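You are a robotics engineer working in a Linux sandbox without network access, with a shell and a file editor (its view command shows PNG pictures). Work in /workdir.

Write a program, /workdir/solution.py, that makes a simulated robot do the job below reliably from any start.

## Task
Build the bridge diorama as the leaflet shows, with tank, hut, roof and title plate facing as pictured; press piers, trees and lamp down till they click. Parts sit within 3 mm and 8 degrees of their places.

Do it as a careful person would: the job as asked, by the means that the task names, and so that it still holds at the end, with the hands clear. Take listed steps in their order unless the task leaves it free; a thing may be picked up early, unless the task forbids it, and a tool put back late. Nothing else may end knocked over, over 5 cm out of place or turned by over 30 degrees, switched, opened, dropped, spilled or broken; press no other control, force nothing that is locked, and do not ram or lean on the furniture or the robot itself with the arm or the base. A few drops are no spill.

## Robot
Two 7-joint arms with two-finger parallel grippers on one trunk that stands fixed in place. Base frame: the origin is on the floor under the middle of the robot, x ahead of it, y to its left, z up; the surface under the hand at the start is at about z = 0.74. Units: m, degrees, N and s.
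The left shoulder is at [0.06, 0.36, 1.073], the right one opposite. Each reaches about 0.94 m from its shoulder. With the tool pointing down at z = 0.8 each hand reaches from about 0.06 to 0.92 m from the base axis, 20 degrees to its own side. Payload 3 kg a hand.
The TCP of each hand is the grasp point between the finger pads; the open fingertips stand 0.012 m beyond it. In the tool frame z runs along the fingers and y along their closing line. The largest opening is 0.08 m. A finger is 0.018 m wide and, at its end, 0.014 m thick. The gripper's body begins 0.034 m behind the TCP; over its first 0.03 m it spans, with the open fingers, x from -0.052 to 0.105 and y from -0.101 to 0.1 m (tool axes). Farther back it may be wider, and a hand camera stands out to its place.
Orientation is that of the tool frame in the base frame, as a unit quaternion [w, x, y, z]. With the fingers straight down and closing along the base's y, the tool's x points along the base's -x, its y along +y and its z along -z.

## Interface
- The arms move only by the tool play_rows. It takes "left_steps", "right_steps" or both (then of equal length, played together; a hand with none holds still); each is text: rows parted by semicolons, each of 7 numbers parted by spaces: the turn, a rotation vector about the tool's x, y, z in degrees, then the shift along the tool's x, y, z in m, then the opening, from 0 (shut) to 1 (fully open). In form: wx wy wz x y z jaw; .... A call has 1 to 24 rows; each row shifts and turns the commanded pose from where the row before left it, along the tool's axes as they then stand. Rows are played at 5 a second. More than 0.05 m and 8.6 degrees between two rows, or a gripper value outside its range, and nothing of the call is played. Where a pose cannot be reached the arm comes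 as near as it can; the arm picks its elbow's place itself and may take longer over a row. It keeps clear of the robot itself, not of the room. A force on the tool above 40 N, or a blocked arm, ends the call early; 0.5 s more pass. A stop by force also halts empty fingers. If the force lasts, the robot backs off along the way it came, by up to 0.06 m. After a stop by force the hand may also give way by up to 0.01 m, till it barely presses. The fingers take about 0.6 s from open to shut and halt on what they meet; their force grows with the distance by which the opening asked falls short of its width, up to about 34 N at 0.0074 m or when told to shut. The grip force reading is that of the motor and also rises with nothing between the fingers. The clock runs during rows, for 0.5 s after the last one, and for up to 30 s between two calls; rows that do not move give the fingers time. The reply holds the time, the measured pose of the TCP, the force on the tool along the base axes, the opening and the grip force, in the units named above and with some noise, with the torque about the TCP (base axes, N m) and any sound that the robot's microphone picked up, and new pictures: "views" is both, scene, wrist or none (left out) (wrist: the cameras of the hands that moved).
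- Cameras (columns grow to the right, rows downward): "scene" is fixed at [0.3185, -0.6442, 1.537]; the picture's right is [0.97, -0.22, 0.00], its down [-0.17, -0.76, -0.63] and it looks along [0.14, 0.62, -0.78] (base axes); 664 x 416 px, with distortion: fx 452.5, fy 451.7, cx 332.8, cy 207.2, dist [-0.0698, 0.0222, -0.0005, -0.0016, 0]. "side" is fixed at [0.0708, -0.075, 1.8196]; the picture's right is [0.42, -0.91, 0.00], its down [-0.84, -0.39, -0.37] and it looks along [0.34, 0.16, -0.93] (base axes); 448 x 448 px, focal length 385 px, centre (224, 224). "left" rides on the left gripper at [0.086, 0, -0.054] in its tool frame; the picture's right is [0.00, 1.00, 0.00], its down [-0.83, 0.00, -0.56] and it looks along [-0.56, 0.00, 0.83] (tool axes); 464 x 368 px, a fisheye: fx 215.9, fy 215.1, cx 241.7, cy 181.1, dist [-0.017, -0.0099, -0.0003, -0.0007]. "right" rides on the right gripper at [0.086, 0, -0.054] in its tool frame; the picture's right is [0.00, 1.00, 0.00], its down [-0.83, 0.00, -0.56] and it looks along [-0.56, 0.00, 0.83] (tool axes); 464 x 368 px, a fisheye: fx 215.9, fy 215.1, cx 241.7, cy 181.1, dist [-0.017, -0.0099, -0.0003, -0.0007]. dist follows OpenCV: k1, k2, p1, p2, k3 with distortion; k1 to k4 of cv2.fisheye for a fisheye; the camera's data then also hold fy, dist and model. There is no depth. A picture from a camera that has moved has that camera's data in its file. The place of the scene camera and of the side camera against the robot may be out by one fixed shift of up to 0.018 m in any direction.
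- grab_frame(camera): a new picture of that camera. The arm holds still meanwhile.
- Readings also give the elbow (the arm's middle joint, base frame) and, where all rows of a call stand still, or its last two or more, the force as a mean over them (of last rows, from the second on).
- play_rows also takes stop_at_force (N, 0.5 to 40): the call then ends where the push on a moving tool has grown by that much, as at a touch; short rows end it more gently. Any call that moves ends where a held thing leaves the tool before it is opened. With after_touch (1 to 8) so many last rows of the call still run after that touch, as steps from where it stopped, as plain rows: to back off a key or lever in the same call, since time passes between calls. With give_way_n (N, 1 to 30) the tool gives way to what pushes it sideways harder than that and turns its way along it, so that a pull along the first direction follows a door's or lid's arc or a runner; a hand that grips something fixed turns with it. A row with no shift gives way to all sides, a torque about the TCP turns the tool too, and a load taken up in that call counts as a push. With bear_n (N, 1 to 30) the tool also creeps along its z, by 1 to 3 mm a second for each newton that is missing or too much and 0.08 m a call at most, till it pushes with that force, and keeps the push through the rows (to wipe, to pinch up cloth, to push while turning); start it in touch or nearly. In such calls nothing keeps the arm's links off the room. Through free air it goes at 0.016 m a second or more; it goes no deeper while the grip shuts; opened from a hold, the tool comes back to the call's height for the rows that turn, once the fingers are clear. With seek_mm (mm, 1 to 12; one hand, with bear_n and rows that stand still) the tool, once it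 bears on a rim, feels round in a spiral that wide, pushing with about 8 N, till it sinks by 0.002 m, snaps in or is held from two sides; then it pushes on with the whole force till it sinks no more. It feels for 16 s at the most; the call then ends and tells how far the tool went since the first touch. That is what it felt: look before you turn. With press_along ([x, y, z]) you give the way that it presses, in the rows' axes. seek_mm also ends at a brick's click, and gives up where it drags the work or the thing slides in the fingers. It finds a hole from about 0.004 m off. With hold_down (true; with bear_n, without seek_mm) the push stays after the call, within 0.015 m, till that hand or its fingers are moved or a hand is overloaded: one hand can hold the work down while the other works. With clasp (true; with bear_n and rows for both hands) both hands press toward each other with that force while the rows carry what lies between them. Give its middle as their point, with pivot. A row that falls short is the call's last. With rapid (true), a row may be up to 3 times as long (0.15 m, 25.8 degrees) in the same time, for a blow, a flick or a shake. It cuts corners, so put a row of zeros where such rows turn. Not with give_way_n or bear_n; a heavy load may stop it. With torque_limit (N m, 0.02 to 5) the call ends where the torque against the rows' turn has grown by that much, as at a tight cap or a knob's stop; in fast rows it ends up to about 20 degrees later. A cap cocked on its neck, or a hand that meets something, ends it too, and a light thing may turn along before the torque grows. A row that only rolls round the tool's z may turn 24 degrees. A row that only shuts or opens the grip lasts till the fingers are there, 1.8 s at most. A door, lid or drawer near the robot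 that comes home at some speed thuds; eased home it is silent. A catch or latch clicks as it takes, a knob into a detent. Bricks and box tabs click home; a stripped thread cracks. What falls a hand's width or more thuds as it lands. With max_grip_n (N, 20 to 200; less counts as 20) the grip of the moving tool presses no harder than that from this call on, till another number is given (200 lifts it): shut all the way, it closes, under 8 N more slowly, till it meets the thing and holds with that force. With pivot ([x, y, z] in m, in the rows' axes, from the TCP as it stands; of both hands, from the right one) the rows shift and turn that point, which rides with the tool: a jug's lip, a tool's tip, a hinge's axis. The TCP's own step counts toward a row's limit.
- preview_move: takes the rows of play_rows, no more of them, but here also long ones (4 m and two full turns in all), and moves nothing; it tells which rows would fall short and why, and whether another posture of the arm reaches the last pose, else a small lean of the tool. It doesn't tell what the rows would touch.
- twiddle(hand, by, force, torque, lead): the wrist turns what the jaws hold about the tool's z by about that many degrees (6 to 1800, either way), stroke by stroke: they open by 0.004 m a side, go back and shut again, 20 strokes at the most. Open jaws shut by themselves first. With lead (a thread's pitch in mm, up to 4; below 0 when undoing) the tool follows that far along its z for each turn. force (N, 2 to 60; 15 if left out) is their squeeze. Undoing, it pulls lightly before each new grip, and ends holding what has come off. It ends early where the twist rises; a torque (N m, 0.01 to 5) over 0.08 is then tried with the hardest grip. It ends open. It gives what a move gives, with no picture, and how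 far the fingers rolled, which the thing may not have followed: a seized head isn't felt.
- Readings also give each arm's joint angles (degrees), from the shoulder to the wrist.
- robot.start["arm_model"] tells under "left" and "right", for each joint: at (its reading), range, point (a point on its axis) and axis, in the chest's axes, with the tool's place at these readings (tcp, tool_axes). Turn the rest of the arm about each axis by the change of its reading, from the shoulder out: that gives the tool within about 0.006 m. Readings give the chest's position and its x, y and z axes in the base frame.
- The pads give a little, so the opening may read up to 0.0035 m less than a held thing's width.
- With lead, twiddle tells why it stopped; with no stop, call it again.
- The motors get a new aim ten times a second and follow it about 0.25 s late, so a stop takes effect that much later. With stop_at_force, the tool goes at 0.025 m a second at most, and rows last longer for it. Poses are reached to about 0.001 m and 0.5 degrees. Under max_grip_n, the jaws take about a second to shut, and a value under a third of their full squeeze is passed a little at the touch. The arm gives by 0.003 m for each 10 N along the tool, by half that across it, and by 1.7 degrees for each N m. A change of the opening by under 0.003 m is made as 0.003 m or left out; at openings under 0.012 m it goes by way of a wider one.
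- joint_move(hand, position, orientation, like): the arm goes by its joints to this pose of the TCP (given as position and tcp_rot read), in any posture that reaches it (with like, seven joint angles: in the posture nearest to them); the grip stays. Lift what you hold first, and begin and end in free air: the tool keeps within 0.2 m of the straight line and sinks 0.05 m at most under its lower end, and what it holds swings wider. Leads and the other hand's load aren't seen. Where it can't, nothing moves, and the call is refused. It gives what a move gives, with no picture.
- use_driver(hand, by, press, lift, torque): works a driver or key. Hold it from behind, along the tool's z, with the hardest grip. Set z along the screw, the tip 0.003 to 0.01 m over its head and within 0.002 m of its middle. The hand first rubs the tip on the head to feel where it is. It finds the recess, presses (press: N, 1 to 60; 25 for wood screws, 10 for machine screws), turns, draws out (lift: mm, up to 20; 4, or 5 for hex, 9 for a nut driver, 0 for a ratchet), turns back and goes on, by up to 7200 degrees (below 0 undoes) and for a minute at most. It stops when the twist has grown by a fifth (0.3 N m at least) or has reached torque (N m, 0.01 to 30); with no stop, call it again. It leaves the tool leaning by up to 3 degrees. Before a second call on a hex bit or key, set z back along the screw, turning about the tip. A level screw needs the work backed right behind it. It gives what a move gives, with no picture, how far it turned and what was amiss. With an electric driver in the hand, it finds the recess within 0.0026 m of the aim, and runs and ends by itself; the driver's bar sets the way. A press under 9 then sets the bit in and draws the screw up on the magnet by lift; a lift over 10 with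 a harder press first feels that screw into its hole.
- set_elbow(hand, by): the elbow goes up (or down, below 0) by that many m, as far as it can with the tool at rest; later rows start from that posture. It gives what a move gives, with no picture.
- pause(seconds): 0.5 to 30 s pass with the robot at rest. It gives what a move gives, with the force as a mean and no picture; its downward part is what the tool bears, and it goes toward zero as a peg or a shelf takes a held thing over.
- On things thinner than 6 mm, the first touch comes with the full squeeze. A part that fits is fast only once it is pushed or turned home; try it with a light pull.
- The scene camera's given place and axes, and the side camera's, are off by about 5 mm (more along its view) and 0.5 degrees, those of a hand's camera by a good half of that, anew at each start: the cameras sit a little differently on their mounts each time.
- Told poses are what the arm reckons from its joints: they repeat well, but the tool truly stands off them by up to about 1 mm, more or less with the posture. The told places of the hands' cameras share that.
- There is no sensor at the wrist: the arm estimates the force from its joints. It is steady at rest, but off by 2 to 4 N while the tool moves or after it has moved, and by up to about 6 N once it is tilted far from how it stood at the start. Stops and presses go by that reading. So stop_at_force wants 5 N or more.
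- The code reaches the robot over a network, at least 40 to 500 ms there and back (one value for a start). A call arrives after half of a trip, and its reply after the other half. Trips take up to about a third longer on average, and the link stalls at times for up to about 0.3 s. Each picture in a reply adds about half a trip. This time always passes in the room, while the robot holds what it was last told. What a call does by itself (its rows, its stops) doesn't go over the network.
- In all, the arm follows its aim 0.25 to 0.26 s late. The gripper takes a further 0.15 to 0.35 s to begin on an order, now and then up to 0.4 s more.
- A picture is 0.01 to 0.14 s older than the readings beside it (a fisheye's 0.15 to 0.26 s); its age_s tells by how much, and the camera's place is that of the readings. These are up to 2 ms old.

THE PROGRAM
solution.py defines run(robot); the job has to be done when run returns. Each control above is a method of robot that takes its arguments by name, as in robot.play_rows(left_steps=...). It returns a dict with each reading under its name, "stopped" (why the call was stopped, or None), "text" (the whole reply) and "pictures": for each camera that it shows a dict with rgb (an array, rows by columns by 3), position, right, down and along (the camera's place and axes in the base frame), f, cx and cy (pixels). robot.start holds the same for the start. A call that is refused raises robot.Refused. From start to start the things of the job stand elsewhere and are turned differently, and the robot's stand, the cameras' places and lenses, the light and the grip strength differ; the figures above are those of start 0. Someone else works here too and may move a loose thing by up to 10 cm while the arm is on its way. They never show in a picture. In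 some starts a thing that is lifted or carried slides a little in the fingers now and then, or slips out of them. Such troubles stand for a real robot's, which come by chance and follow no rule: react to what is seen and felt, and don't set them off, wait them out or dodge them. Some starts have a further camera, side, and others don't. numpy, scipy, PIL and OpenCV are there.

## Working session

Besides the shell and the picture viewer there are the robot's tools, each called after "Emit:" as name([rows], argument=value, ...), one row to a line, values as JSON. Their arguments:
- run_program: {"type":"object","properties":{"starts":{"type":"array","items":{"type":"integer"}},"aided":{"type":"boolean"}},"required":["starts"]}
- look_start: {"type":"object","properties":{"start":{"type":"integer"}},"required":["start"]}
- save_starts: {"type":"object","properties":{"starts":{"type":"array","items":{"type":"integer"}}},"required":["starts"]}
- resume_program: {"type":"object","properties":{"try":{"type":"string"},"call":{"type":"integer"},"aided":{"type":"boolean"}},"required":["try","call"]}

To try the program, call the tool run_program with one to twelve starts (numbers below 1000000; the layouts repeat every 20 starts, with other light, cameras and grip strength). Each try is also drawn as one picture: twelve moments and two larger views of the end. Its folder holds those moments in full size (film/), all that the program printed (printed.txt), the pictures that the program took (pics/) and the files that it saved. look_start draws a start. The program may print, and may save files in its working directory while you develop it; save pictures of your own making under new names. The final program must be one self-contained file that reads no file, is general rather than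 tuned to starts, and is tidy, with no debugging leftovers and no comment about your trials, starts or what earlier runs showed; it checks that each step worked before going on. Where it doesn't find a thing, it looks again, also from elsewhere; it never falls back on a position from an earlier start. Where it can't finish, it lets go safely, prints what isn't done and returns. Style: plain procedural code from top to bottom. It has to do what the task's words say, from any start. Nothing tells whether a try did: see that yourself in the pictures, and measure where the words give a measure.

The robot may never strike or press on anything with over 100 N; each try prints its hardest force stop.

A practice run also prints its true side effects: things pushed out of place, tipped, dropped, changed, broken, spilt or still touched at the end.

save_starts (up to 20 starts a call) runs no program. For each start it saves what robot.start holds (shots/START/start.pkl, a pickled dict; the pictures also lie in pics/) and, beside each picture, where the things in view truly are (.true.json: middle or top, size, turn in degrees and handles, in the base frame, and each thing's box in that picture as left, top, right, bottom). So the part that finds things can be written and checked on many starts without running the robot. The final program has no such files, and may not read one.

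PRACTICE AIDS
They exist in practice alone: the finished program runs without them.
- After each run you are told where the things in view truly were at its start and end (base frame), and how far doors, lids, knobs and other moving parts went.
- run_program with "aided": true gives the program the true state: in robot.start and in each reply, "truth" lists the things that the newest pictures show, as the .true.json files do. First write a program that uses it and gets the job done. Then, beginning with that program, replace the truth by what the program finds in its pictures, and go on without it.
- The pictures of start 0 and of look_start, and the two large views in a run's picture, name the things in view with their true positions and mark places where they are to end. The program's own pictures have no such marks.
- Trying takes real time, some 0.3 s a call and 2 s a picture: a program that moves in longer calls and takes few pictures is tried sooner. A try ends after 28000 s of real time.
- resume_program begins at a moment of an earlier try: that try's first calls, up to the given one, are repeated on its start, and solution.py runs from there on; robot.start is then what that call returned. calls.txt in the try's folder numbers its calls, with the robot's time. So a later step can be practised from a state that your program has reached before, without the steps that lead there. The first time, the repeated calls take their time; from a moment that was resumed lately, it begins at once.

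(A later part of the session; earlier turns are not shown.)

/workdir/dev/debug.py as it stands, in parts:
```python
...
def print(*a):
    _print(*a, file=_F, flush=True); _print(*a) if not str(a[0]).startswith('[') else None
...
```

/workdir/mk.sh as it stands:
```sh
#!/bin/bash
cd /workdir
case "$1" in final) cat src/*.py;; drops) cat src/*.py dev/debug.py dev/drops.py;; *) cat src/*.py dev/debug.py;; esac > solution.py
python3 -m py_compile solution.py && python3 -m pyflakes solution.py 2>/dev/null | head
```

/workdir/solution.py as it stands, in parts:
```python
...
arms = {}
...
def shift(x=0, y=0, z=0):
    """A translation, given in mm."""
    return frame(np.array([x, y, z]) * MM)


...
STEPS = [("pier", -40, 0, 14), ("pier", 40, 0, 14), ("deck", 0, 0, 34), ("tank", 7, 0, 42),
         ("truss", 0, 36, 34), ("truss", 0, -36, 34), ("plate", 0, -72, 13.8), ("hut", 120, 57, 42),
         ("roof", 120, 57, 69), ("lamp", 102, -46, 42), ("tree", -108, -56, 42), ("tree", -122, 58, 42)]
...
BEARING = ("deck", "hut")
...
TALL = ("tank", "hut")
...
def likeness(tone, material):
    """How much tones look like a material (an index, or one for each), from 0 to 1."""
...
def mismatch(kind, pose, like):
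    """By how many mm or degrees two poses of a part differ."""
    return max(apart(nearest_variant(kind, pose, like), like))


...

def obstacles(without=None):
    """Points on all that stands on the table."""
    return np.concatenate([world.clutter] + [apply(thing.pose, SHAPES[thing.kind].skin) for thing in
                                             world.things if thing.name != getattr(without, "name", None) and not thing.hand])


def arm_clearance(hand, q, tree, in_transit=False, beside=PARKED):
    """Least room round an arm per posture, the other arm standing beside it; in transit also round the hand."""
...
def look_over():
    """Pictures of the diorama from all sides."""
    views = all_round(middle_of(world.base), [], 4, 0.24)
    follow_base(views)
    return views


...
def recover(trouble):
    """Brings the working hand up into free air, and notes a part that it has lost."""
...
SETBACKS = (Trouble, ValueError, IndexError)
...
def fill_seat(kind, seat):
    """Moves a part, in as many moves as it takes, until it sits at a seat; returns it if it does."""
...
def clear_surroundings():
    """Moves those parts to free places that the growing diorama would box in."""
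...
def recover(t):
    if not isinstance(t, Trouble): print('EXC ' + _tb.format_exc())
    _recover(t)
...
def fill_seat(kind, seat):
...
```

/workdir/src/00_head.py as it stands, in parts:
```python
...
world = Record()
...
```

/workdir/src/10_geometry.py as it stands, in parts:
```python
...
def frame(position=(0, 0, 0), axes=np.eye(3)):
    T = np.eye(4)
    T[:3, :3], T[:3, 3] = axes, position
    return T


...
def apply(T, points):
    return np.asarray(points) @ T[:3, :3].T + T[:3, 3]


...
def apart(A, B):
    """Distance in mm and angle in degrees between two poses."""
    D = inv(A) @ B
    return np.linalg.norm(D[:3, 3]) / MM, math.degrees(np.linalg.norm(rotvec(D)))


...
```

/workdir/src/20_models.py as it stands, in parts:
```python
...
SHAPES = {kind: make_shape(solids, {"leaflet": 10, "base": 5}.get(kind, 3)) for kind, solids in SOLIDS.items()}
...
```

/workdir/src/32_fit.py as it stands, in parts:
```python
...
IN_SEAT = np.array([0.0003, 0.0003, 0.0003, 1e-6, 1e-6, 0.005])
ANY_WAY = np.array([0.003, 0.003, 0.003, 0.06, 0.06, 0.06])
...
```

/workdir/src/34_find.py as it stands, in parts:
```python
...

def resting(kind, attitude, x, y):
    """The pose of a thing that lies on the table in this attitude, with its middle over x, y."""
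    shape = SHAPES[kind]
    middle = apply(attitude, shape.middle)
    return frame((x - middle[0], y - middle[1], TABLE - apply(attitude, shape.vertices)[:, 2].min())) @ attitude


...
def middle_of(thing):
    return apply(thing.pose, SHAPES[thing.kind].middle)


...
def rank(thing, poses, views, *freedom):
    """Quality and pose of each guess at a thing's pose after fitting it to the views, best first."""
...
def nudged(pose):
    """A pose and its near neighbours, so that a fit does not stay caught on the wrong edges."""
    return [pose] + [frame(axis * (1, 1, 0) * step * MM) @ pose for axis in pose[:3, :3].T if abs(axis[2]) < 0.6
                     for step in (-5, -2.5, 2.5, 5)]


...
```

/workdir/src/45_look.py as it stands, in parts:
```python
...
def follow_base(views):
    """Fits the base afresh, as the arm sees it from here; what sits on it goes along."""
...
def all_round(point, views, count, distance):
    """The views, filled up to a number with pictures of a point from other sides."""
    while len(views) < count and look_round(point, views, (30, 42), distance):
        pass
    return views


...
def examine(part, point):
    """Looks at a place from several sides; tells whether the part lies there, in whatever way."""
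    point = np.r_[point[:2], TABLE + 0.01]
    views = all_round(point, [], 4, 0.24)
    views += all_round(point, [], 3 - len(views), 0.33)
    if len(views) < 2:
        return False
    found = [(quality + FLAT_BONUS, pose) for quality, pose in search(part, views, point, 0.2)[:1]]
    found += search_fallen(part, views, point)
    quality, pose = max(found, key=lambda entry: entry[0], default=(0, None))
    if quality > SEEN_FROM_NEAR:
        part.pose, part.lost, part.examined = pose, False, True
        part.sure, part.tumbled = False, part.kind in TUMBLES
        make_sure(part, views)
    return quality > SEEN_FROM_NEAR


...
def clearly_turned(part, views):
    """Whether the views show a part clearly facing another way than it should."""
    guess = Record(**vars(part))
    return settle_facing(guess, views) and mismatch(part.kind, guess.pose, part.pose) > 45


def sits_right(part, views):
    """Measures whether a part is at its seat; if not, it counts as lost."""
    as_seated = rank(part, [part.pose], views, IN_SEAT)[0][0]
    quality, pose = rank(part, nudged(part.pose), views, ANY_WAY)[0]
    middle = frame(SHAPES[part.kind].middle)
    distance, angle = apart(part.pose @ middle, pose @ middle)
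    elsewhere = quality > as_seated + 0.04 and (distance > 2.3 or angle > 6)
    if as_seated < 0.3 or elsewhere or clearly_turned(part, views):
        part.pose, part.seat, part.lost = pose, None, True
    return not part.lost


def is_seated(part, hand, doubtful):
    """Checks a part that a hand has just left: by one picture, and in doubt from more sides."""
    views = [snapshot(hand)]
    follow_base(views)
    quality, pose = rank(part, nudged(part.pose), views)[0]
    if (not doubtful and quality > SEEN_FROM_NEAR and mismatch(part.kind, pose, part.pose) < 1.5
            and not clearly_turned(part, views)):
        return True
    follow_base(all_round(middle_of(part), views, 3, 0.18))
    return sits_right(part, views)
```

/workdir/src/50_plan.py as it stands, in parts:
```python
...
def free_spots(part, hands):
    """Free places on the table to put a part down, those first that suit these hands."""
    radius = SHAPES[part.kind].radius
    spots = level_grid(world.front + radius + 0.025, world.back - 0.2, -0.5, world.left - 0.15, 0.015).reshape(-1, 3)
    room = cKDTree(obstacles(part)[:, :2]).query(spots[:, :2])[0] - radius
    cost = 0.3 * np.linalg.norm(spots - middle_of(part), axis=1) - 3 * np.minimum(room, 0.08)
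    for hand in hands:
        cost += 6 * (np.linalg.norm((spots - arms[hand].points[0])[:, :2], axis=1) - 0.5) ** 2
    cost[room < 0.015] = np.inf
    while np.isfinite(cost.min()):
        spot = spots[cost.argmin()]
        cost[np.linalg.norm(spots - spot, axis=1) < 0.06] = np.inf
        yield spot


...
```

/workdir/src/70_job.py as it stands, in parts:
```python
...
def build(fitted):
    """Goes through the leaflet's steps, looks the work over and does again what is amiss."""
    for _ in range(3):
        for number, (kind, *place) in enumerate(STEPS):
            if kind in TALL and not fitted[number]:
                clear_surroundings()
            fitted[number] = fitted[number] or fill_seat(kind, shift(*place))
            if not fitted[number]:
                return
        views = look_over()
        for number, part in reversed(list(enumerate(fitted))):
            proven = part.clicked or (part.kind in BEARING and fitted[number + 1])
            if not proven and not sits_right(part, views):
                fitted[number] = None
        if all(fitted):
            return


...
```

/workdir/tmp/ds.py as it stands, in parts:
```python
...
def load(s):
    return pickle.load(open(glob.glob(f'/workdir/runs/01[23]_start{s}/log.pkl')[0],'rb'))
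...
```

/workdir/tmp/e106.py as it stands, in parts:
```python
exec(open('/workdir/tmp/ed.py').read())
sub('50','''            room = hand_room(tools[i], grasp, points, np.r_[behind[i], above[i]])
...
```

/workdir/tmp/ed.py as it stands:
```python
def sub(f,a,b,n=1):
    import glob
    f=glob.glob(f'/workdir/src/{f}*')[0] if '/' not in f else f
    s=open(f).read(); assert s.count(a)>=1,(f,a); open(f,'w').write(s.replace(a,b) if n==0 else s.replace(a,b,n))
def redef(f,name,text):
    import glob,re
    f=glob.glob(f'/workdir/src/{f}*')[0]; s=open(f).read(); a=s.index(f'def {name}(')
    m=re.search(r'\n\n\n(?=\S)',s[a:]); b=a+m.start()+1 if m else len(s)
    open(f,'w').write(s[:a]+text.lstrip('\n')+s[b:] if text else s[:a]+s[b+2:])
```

```bash
cd /workdir; cp -r src src_bak6; cat dev/drops.py; grep -n "pier\|DROP\|Setback" runs/032_start82/log.txt | cut -c1-200 | head -70
```

```text
# practice harness: every part is let fall once on a laden move
_R = np.random.default_rng(int(_tm.time() * 1e3) % 2 ** 31); _travel = travel; _dropped = set()
def travel(hand, q, target):
    part = arms[hand].load
    if part and part.name not in _dropped and _R.random() < (0.5 if part.kind in CLICKING and part.grasp.final is False else 1):
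        _dropped.add(part.name); park(other(hand)); arms[hand].parked = False
        way = route(hand, q, arms[other(hand)].q)
        if way:
            stops = [arms[hand].q] + way; i = _R.integers(len(way)); f = _R.random()
            for via in way[:i]: swing(hand, via, forward(hand, via[None])[0][0])
            A, B = (forward(hand, (stops[i] + (stops[i + 1] - stops[i]) * g)[None])[0][0] for g in (f * 0.8, f * 0.8 + 0.2))
            A, B = shift(z=_R.random() * 30) @ A, shift(z=20) @ B
            qa = inverse(hand, A[None], (stops[i] + (stops[i + 1] - stops[i]) * f * 0.8)[None])[0][0]
            swing(hand, qa, A)
            d = A[:3, :3].T @ (B[:3, 3] - A[:3, 3]); d *= min(1, 0.1 / np.linalg.norm(d)); w = _R.normal(0, 2.5, 3).clip(-4.5, 4.5)
            jaw = min(1, (gap(hand) + 20) / 80)
            rows = ';'.join(' '.join(f'{v:.5f}' for v in (*w, *d / 4, jaw)) for _ in range(4))
            take_reading(world.robot.play_rows(**{hand + '_steps': rows})); arms[hand].aim = tool_pose(hand)
            arms[hand].load = None; set_jaws(hand, 0); arms[hand].load = part
            _say(f'DROPPED {part.kind}')
            raise Trouble(f'the {part.kind} was let fall')
    return _travel(hand, q, target)
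_fill = fill_seat
def fill_seat(kind, seat):
    r = _fill(kind, seat)
    if not r: _say('FAILED', kind)
    if not r and kind not in ('pier', 'deck', 'hut'):
        clear_hands()
        for t in world.things:
            if t.kind == kind and t.seat is None and t.handled: t.seat = inv(world.base.pose) @ t.pose; t.lost = False; t.clicked = True; return t
    return r
2:[71 91s p20] survey cpu 72 ['base', 'leaflet', 'deck', 'tank', 'roof', 'truss', 'truss', 'plate', 'tree', 'tree', 'pier', 'pier', 'hut', 'lamp'] {'left': array([-2.1, -0.8,  0.5]), 'right': array([ 
3:[71 91s p20] PLAN pier cpu 3.9: lay l 0.2 w20.00000000177612 tilt0 at [716.5 196.7] gcost 1.1 > l 0.1 w20.00000000177612 tilt0 at [460.7 618.5]
4:[75 125s p21]   spot pier True cpu 1.6 est-true [-0.2 -0.7  0. ]  tilt 90.0/90
10:[82 136s p21] DROPPED pier
11:Setback: the pier was let fall.
13:[97 153s p25]   examined pier True cpu 10 at [679.9 360.1] est-true [ 0.7 -0.8  0. ]  tilt 90.0/90
14:[97 153s p25] PLAN pier cpu 2.7: lay l 0.1 w20.000000001309555 tilt0 at [702.8 308.8] gcost 0.6 > l 0.1 w20.000000001309555 tilt0 at [460.7 618.5]
15:[101 168s p26]   spot pier True cpu 0.4 est-true [ 0.7 -1.2  0. ]  tilt 90.0/90
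19:[115 190s p27] PLAN pier cpu 1.9: lay l 0.1 w15 tilt30 at [460.7 618.5] gcost 0.0 > l 0.5 w15 tilt60 at [472. 625.]
20:[122 203s p28]   spot pier True cpu 1.6 est-true [ 0.2 -0.4 -0. ]  tilt 90.0/90
25:[135 225s p29] PLAN pier cpu 0.6: insert l 0.1 w20 tilt0 at [472. 625.] gcost 0.0 > l 0.7 w20 tilt0 at [561.4 189.4]
26:[141 233s p30]   spot pier True cpu 1.7 est-true [ 0.7 -0.6 -0. ] yaw -0.2 tilt 0.0/0
29:[141 233s p30] PLAN pier cpu 3.7: pass l 0.1 w20.00000000011228 tilt0 at [471.9 624.2] gcost 0.3 > 
30:[147 247s p31]   spot pier True cpu 2.4 est-true [ 1.1 -0.8 -0. ]  tilt 180.0/0
36:[164 276s p32] PLAN pier cpu 2.8: lay r 0.0 held gcost 1.0 > r 0.1 w20.000000000000004 tilt0 at [577. -95.]
38:[176 299s p33] PLAN pier cpu 0.9: insert l 0.2 w20 tilt0 at [577. -95.] gcost 0.0 > l 0.7 w20 tilt0 at [561.4 189.4]
39:[181 307s p34]   spot pier True cpu 1.4 est-true [-0.6 -0.4 -0. ] yaw 0.4 tilt 0.0/180
42:[181 307s p34] PLAN pier cpu 4.0: pass r 0.2 w20.000000000494687 tilt22 at [577.5 -95.4] gcost 0.3 > 
43:[186 320s p35]   spot pier True cpu 1.6 est-true [-0.5 -0.1 -0. ]  tilt 180.0/180
49:[201 344s p36] PLAN pier cpu 1.6: lay l 0.0 held gcost 1.0 > l 0.1 w20.0 tilt0 at [517. 580.]
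51:[211 362s p37] PLAN pier cpu 0.6: insert l 0.1 w20 tilt0 at [517. 580.] gcost 0.0 > l 0.7 w20 tilt0 at [561.4 189.4]
52:[217 371s p38]   spot pier True cpu 1.2 est-true [ 0.7 -0.3  0. ] yaw 0.2 tilt 0.0/0
57:[234 393s p43]   examined pier True cpu 11 at [518. 580.] est-true [ 0.9  0.  -0. ] yaw 0.2 tilt 0.0/0
58:[234 393s p43] PLAN pier cpu 0.6: insert l 0.1 w20 tilt0 at [517.9 580. ] gcost 0.0 > l 0.7 w20 tilt0 at [561.4 189.4]
59:[239 410s p44]   spot pier True cpu 0.3 est-true [ 0.9 -0.3 -0. ] yaw 0.2 tilt 0.0/0
66:[252 430s p46]     TAP pier height 1.7 F [ 0.8  0.1 -0.3] TRUE off base-axes [-0.  0.  2.] tap-axes [-0.0 0.0] yaw 0.0 tilt 0
68:[259 439s p46] PLAN pier cpu 5.1: lay r 0.4 w20.000000000861846 tilt0 at [407.4 287.4] gcost 0.6 > r 0.1 w20.000000000861846 tilt0 at [ 460.7 -191.5]
69:[265 452s p47]   spot pier True cpu 1.1 est-true [ 0.5 -0.1 -0. ]  tilt 90.0/90
76:[272 463s p47] DROPPED pier
77:Setback: the pier was let fall.
80:[289 491s p52]   examined pier True cpu 12 at [493.5 139.7] est-true [-232.    47.8  -14. ] yaw -89.6 tilt 0.0/0
81:[289 491s p52] PLAN pier cpu 0.7: insert r 0.4 w20 tilt0 at [329.  237.8] gcost 0.0 > r 0.9 w20 tilt0 at [561.2 109.4]
82:[294 500s p53]   spot pier False cpu 0.3 est-true [-232.    47.8  -14. ] yaw -89.6 tilt 0.0/0
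83:Setback: the pier is not where it was.
85:[307 514s p57]   examined pier True cpu 10 at [329.  237.8] est-true [-234.7  210.9  -17. ]  tilt 90.0/0
86:[307 514s p57] PLAN pier cpu 2.6: lay l 1.4 w26.00000000103862 tilt42 at [339.3 400.9] gcost 1.1 > l 0.6 w26.00000000103862 tilt42 at [490.7 573.5]
87:[312 533s p58]   spot pier False cpu 0.2 est-true [-234.7  210.9  -17. ]  tilt 90.0/0
88:Setback: the pier is not where it was.
90:[326 555s p61]   examined pier True cpu 9 at [326.3 400.9] est-true [-231.4  379.5  -14. ] yaw 89.5 tilt 0.0/0
91:[326 555s p61] PLAN pier cpu 0.6: insert l 0.9 w20 tilt15 at [329.6 569.5] gcost 0.3 > l 1.2 w20 tilt15 at [561.2 109.4]
92:[333 575s p62]   spot pier False cpu 0.3 est-true [-231.4  379.5  -14. ] yaw 89.5 tilt 0.0/0
93:Setback: the pier is not where it was.
95:[347 590s p66]   examined pier True cpu 9 at [329.6 569.5] est-true [-182.   599.4  -14. ]  tilt 180.0/0
96:[347 590s p66] PLAN pier cpu 3.5: None
97:Setback: no hand can bring the pier to its place.
99:[357 617s p68]   examined pier True cpu 7 at [379.  789.4] est-true [-231.4  553.5  -14. ]  tilt 180.0/0
100:[357 617s p68] PLAN pier cpu 2.9: pass l 1.5 w20.000000000866276 tilt22 at [329.6 743.5] gcost 0.7 > 
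101:[361 629s p69]   spot pier False cpu 0.2 est-true [-231.4  553.5  -14. ]  tilt 180.0/0
102:Setback: the pier is not where it was.
104:[373 644s p72]   examined pier True cpu 8 at [329.6 743.5] est-true [-149.9  607.9  -17. ]  tilt 90.0/0
105:[373 644s p72] PLAN pier cpu 3.0: None
106:Setback: no hand can bring the pier to its place.
108:[380 663s p74]   examined pier True cpu 8 at [411.1 797.9] est-true [-230.4  528.7  -14. ]  tilt 180.0/0
109:[380 663s p74] PLAN pier cpu 3.1: pass l 1.2 w20.000000000766022 tilt22 at [330.6 718.7] gcost 0.3 > 
110:[384 676s p75]   spot pier False cpu 0.2 est-true [-230.4  528.7  -14. ]  tilt 180.0/0
111:Setback: the pier is not where it was.
113:[396 690s p78]   examined pier True cpu 8 at [330.6 718.7] est-true [-182.8  608.   -17. ]  tilt 90.0/0
114:[396 690s p78] PLAN pier cpu 2.6: None
115:Setback: no hand can bring the pier to its place.
117:[402 705s p80]   examined pier True cpu 5 at [378.2 798. ] est-true [-231.4  546.1  -14. ]  tilt 180.0/0
118:[402 705s p80] PLAN pier cpu 3.5: pass l 0.6 w20.000000000165024 tilt0 at [329.6 736.1] gcost 1.5 > 
119:[406 716s p81]   spot pier True cpu 0.2 est-true [-233.4  543.   -14. ]  tilt 180.0/0
121:Setback: the fingers did not close on the pier.
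122:[411 724s p81] FAILED pier
123:Not done: pier, deck, tank, truss, truss, plate, hut, roof, lamp, tree, tree
```

```bash
cd /workdir; cat tmp/ed.py; cat tmp/t109.py 2>/dev/null | head -40; ls runs | tail -12
```

```text
def sub(f,a,b,n=1):
    import glob
    f=glob.glob(f'/workdir/src/{f}*')[0] if '/' not in f else f
    s=open(f).read(); assert s.count(a)>=1,(f,a); open(f,'w').write(s.replace(a,b) if n==0 else s.replace(a,b,n))
def redef(f,name,text):
    import glob,re
    f=glob.glob(f'/workdir/src/{f}*')[0]; s=open(f).read(); a=s.index(f'def {name}(')
    m=re.search(r'\n\n\n(?=\S)',s[a:]); b=a+m.start()+1 if m else len(s)
    open(f,'w').write(s[:a]+text.lstrip('\n')+s[b:] if text else s[:a]+s[b+2:])
exec(open('/workdir/dev/rep.py').read())
import re
for run in sorted(glob.glob('runs/032_*')):
    L=open_run(run[5:]); o=[]
    for line in open(run+'/log.txt'):
        m=re.match(r'\[(\d+) .*DROPPED (\w+)',line)
        if not m: continue
        c,k=int(m[1]),m[2]; e=next(e for e in L if e['call']>c)
        t=[Record(**t) for t in e['things'] if t['kind']==k and t['lost'] and t['seat'] is None]
        if not t: continue
        p=middle_of(t[-1]); tr=[x for x in e['truth'] if kind_of(x)==k]
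        d=min([np.linalg.norm(np.array(x['centre'][:2])-p[:2]) for x in tr if x['centre'][2]>0.7],default=9)
        o.append(f"{k} edge{(p[0]-world.front)*1e3:.0f} d{d*1e3:.0f}")
    print(run[5:],round(world.front,3),'; '.join(o))
029_start76
029_start77
029_start78
029_start79
030_start76
031_start73
032_start80
032_start81
032_start82
032_start83
032_start84
032_start85
```

```bash
cd /workdir; export OMP_NUM_THREADS=1 OPENBLAS_NUM_THREADS=1; python3 tmp/t109.py 2>&1 | cut -c1-400
```

```text
032_start80 0.24 pier edge193 d12; pier edge265 d25; deck edge221 d33; tank edge216 d136; truss edge379 d34; truss edge262 d55; plate edge192 d35; hut edge276 d57; roof edge347 d63; lamp edge234 d8; tree edge95 d118; tree edge294 d151
032_start81 0.385 pier edge111 d8; deck edge209 d104; tank edge468 d16; truss edge243 d33; truss edge406 d10; plate edge211 d16; hut edge348 d31; roof edge298 d40; lamp edge278 d33; tree edge94 d322; tree edge80 d26
032_start82 0.34 pier edge340 d43; pier edge154 d84
032_start83 0.18 pier edge258 d184; pier edge298 d24; deck edge216 d31; tank edge286 d111; truss edge257 d79; truss edge307 d31; plate edge379 d13; hut edge257 d21; roof edge382 d80; lamp edge274 d88; tree edge421 d120; tree edge277 d68
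032_start84 0.335 pier edge83 d6; pier edge124 d30; deck edge191 d49; tank edge285 d102; truss edge192 d60; truss edge230 d29; plate edge237 d38; hut edge421 d134; roof edge387 d33; lamp edge132 d126; tree edge246 d155; tree edge126 d299
032_start85 0.385 pier edge169 d2; pier edge179 d138; deck edge226 d69; tank edge219 d38; truss edge292 d80; truss edge332 d28; plate edge72 d9000; hut edge242 d9000
```

View /workdir/start0/pics/000_scene.png

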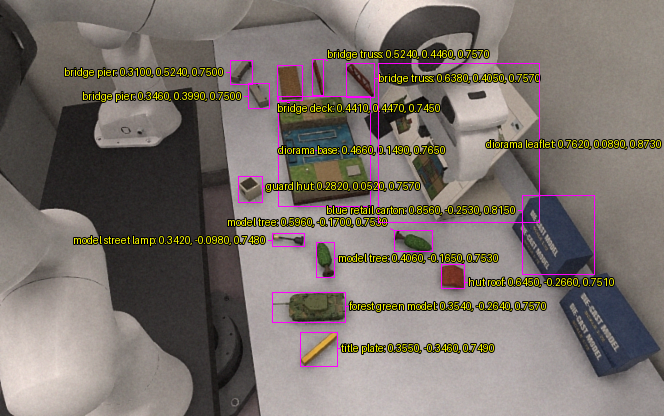

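```bash
cd /workdir; cat > tmp/e110.py <<'EOF'
exec(open('/workdir/tmp/ed.py').read())
redef('45','sits_right','''
def sits_right(part, views):
    """Measures whether a part is at its seat and faces as it should."""
    as_seated = rank(part, [part.pose], views, IN_SEAT)[0][0]
    quality, pose = rank(part, nudged(part.pose), views, ANY_WAY)[0]
    middle = frame(SHAPES[part.kind].middle)
    distance, angle = apart(part.pose @ middle, pose @ middle)
    elsewhere = quality > as_seated + 0.04 and (distance > 2.3 or angle > 6)
    return as_seated > 0.3 and not elsewhere and not clearly_turned(part, views)


def inspect(part, views):
    """Judges a fitted part by near pictures from several sides; one that does not sit right counts as lost."""
    follow_base(all_round(middle_of(part), views, 3, 0.18))
    if not sits_right(part, views):
        part.seat, part.lost = None, True
    return not part.lost
''')
sub('45','''    follow_base(all_round(middle_of(part), views, 3, 0.18))
    return sits_right(part, views)''','''    return inspect(part, views)''')
sub('70','''            if not proven and not sits_right(part, views):''','''            if not (proven or sits_right(part, views) or inspect(part, [])):''')
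sub('45','''    quality, pose = max(found, key=lambda entry: entry[0], default=(0, None))
''','''    found = [entry for entry in found if over_table(apply(entry[1], SHAPES[part.kind].middle))]
    quality, pose = max(found, key=lambda entry: entry[0], default=(0, None))
''')
sub('34','''def resting(kind''','''def over_table(point):
    return world.front < point[0] < world.back and point[1] < world.left - 0.01


def resting(kind''')
sub('50','''    for hand in hands:
        cost += 6 *''','''    cost += 1.5 * np.maximum(0, world.front + 0.17 - spots[:, 0])
    for hand in hands:
        cost += 6 *''')
sub('50','''those first that suit these hands.''','''those first that suit these hands and are not by the edge.''')
EOF
python3 tmp/e110.py; grep -n "def inspect" -A22 src/45_look.py; python3 - <<'EOF'
import pickle,glob
for r in sorted(glob.glob('/workdir/runs/02[789]_*')):
    try: d=pickle.load(open(r+'/dbg.pkl','rb'))
    except Exception as e: print(r,e); continue
    w=d['world']; print(r[-11:],[round(float(w[k]),3) for k in ('front','back','left','right')])
EOF
```

```text
243:def inspect(part, views):
244-    """Judges a fitted part by near pictures from several sides; one that does not sit right counts as lost."""
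245-    follow_base(all_round(middle_of(part), views, 3, 0.18))
246-    if not sits_right(part, views):
247-        part.seat, part.lost = None, True
248-    return not part.lost
249-
250-
251-def is_seated(part, hand, doubtful):
252-    """Checks a part that a hand has just left: by one picture, and in doubt from more sides."""
253-    views = [snapshot(hand)]
254-    follow_base(views)
255-    quality, pose = rank(part, nudged(part.pose), views)[0]
256-    if (not doubtful and quality > SEEN_FROM_NEAR and mismatch(part.kind, pose, part.pose) < 1.5
257-            and not clearly_turned(part, views)):
258-        return True
259-    return inspect(part, views)
027_start52 [0.29, 0.97, 0.735, -0.75]
027_start53 [0.19, 0.885, 0.83, -0.75]
027_start54 [0.235, 0.935, 0.64, -0.75]
027_start55 [0.335, 0.975, 0.695, -0.75]
027_start56 [0.185, 0.885, 0.735, -0.75]
027_start57 [0.24, 0.935, 0.835, -0.75]
027_start58 [0.285, 0.98, 0.735, -0.75]
027_start59 [0.385, 1.065, 0.725, -0.75]
027_start60 [0.235, 0.93, 0.79, -0.75]
027_start61 [0.385, 1.025, 0.63, -0.75]
028_start61 [0.385, 1.025, 0.63, -0.75]
028_start62 [0.34, 1.025, 0.785, -0.75]
028_start63 [0.19, 0.885, 0.685, -0.75]
028_start64 [0.335, 0.975, 0.685, -0.75]
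028_start65 [0.385, 1.075, 0.735, -0.75]
028_start66 [0.185, 0.88, 0.79, -0.75]
028_start67 [0.235, 0.925, 0.725, -0.75]
028_start68 [0.29, 0.935, 0.68, -0.74]
028_start69 [0.34, 0.97, 0.685, -0.75]
028_start70 [0.19, 0.88, 0.685, -0.75]
029_start67 [0.235, 0.925, 0.725, -0.75]
029_start71 [0.19, 0.885, 0.835, -0.75]
029_start72 [0.285, 0.97, 0.735, -0.75]
029_start73 [0.185, 0.885, 0.84, -0.75]
029_start74 [0.235, 0.93, 0.635, -0.75]
029_start75 [0.335, 0.98, 0.685, -0.75]
029_start76 [0.185, 0.88, 0.73, -0.75]
029_start77 [0.235, 0.93, 0.83, -0.75]
029_start78 [0.29, 0.985, 0.735, -0.75]
029_start79 [0.385, 1.075, 0.735, -0.75]
```

```bash
cd /workdir; cat > tmp/e111.py <<'EOF'
exec(open('/workdir/tmp/ed.py').read())
redef('70','build','''
def check_work(fitted):
    """Looks the diorama over and strikes off the parts that do not sit right."""
    views = look_over()
    for number, part in reversed(list(enumerate(fitted))):
        proven = part.clicked or (part.kind in BEARING and fitted[number + 1])
        if not (proven or sits_right(part, views) or inspect(part, [])):
            fitted[number] = None


def build(fitted):
    """Goes through the leaflet's steps, looks the work over and does again what is amiss."""
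    for _ in range(3):
        for number, (kind, *place) in enumerate(STEPS):
            if kind in TALL and not fitted[number]:
                clear_surroundings()
            fitted[number] = fitted[number] or fill_seat(kind, shift(*place))
            if not fitted[number]:
                return
        try:
            check_work(fitted)
            if all(fitted):
                return
        except SETBACKS as trouble:
            recover(trouble)
''')
EOF
python3 tmp/e111.py; ./mk.sh final; awk 'length>120{print FILENAME": "FNR": "length": "$0}' src/*.py; python3 - <<'EOF'
import ast,re,collections
s=open('/workdir/solution.py').read(); t=ast.parse(s)
names=collections.Counter(n.id for n in ast.walk(t) if isinstance(n,ast.Name) and isinstance(n.ctx,ast.Load))
for n in t.body:
    defs=[]
    if isinstance(n,(ast.FunctionDef,ast.ClassDef)): defs=[n.name]
    elif isinstance(n,ast.Assign): defs=[x.id for tg in n.targets for x in ast.walk(tg) if isinstance(x,ast.Name)]
    elif isinstance(n,(ast.Import,ast.ImportFrom)): defs=[a.asname or a.name for a in n.names]
    for d in defs:
        if not names[d]: print('unused',d)
for f in ast.walk(t):
    if isinstance(f,ast.FunctionDef):
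        st={n.id for n in ast.walk(f) if isinstance(n,ast.Name) and isinstance(n.ctx,ast.Store)}|{a.arg for a in f.args.args}
        ld={n.id for n in ast.walk(f) if isinstance(n,ast.Name) and isinstance(n.ctx,ast.Load)}
        if st-ld-{'_'}: print(f.name,'unused local',st-ld-{'_'})
attrs_st=collections.Counter(n.attr for n in ast.walk(t) if isinstance(n,ast.Attribute) and isinstance(n.ctx,ast.Store))+collections.Counter(k.arg for n in ast.walk(t) if isinstance(n,ast.Call) and getattr(n.func,'id','')=='Record' for k in n.keywords if k.arg)
attrs_ld={n.attr for n in ast.walk(t) if isinstance(n,ast.Attribute) and isinstance(n.ctx,ast.Load)}
print('attrs never read',set(attrs_st)-attrs_ld)
print([f.name for f in t.body if isinstance(f,ast.FunctionDef) and not ast.get_docstring(f)])
EOF
```

```text
src/20_models.py: 86: 121:              ("leaves", lathe([(8.3, 21), (13.2, 27), (14, 35), (14, 53), (11.9, 63), (8.7, 71), (2.4, 79)], sides=12))],
src/34_find.py: 249: 121:         expected = np.max([likeness(tone, np.roll(material, step, (0, 1))) for step in product((-1, 0, 1), repeat=2)], 0)
src/34_find.py: 273: 125:         turned = Rotation.from_rotvec(rng.normal(0, spread * rng.random((len(places), 1)), places.shape)).as_matrix() @ turns
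src/34_find.py: 280: 127:         if len(poses) < 24 and scores[i] > 0.6 * scores.max() and all(mismatch(thing.kind, pose, kept) > 25 for kept in poses):
src/40_arm.py: 91: 126:                                              world.things if thing.name != getattr(without, "name", None) and not thing.hand])
src/50_plan.py: 137: 124:                 line_of_sight = np.linspace((tools[i] @ arms[hand].mount)[:3, 3], apply(pose, SHAPES[part.kind].middle), 20)
src/50_plan.py: 282: 124:             room = np.minimum(arm_clearance(taker, q_wait, tree, True, q), arm_clearance(giver, q_left, tree, True, q_take))
src/50_plan.py: 283: 122:             costs = np.maximum(giving, leaving) + np.maximum(taking, waiting) + np.where(room > 0.01, 0.03 / room, np.inf)
unused run
attrs never read set()
['unit', 'frame', 'turn', 'inv', 'apply', 'rotvec', 'on_table', 'box', 'strut', 'told_camera', 'camera', 'project', 'rays', 'sample', 'fingers', 'level_grid', 'square_grid', 'grown', 'over_table', 'middle_of', 'both_ways', 'others', 'loose_parts', 'other', 'tool_pose', 'take_reading', 'set_jaws', 'set_up', 'snapshot', 'table_room', 'all_yaws', 'gap', 'push', 'check_grip', 'has_turned', 'let_go', 'take_up', 'height_over', 'run']
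```

```bash
cd /workdir; cat > tmp/e112.py <<'EOF'
exec(open('/workdir/tmp/ed.py').read())
sub('20','''(14, 53), (11.9, 63), (8.7, 71), (2.4, 79)], sides=12))],''','''(14, 53), (11.9, 63), (8.7, 71), (2.4, 79)],
                              sides=12))],''')
sub('34','''        expected = np.max([likeness(tone, np.roll(material, step, (0, 1))) for step in product((-1, 0, 1), repeat=2)], 0)
''','''        expected = np.max([likeness(tone, np.roll(material, step, (0, 1)))
                           for step in product((-1, 0, 1), repeat=2)], axis=0)
''')
sub('34','''        turned = Rotation.from_rotvec(rng.normal(0, spread * rng.random((len(places), 1)), places.shape)).as_matrix() @ turns
''','''        spins = rng.normal(0, spread * rng.random((len(places), 1)), places.shape)
        turned = Rotation.from_rotvec(spins).as_matrix() @ turns
''')
sub('34','''        if len(poses) < 24 and scores[i] > 0.6 * scores.max() and all(mismatch(thing.kind, pose, kept) > 25 for kept in poses):
''','''        if (len(poses) < 24 and scores[i] > 0.6 * scores.max()
                and all(mismatch(thing.kind, pose, kept) > 25 for kept in poses)):
''')
redef('40','obstacles','''
def obstacles(without=None):
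    """Points on all that stands on the table."""
    standing = [thing for thing in world.things if thing.name != getattr(without, "name", None) and not thing.hand]
    return np.concatenate([world.clutter] + [apply(thing.pose, SHAPES[thing.kind].skin) for thing in standing])
''')
sub('50','''                line_of_sight = np.linspace((tools[i] @ arms[hand].mount)[:3, 3], apply(pose, SHAPES[part.kind].middle), 20)
''','''                eye = (tools[i] @ arms[hand].mount)[:3, 3]
                line_of_sight = np.linspace(eye, apply(pose, SHAPES[part.kind].middle), 20)
''')
sub('50','''            room = np.minimum(arm_clearance(taker, q_wait, tree, True, q), arm_clearance(giver, q_left, tree, True, q_take))
            costs = np.maximum(giving, leaving) + np.maximum(taking, waiting) + np.where(room > 0.01, 0.03 / room, np.inf)
''','''            room = np.minimum(arm_clearance(taker, q_wait, tree, True, q),
                              arm_clearance(giver, q_left, tree, True, q_take))
            crowding = np.where(room > 0.01, 0.03 / room, np.inf)
            costs = np.maximum(giving, leaving) + np.maximum(taking, waiting) + crowding
''')
EOF
python3 tmp/e112.py; awk 'length>120{print FILENAME": "FNR": "length": "$0}' src/*.py; ./mk.sh; tail -3 solution.py | cut -c1-100
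```

```text
    if not isinstance(t, Trouble): print('EXC ' + _tb.format_exc())
    _recover(t)
_wrap('gets_boxed_in', lambda r, t, p: _say(f'  BOXED {p.kind}') if r else None)
```

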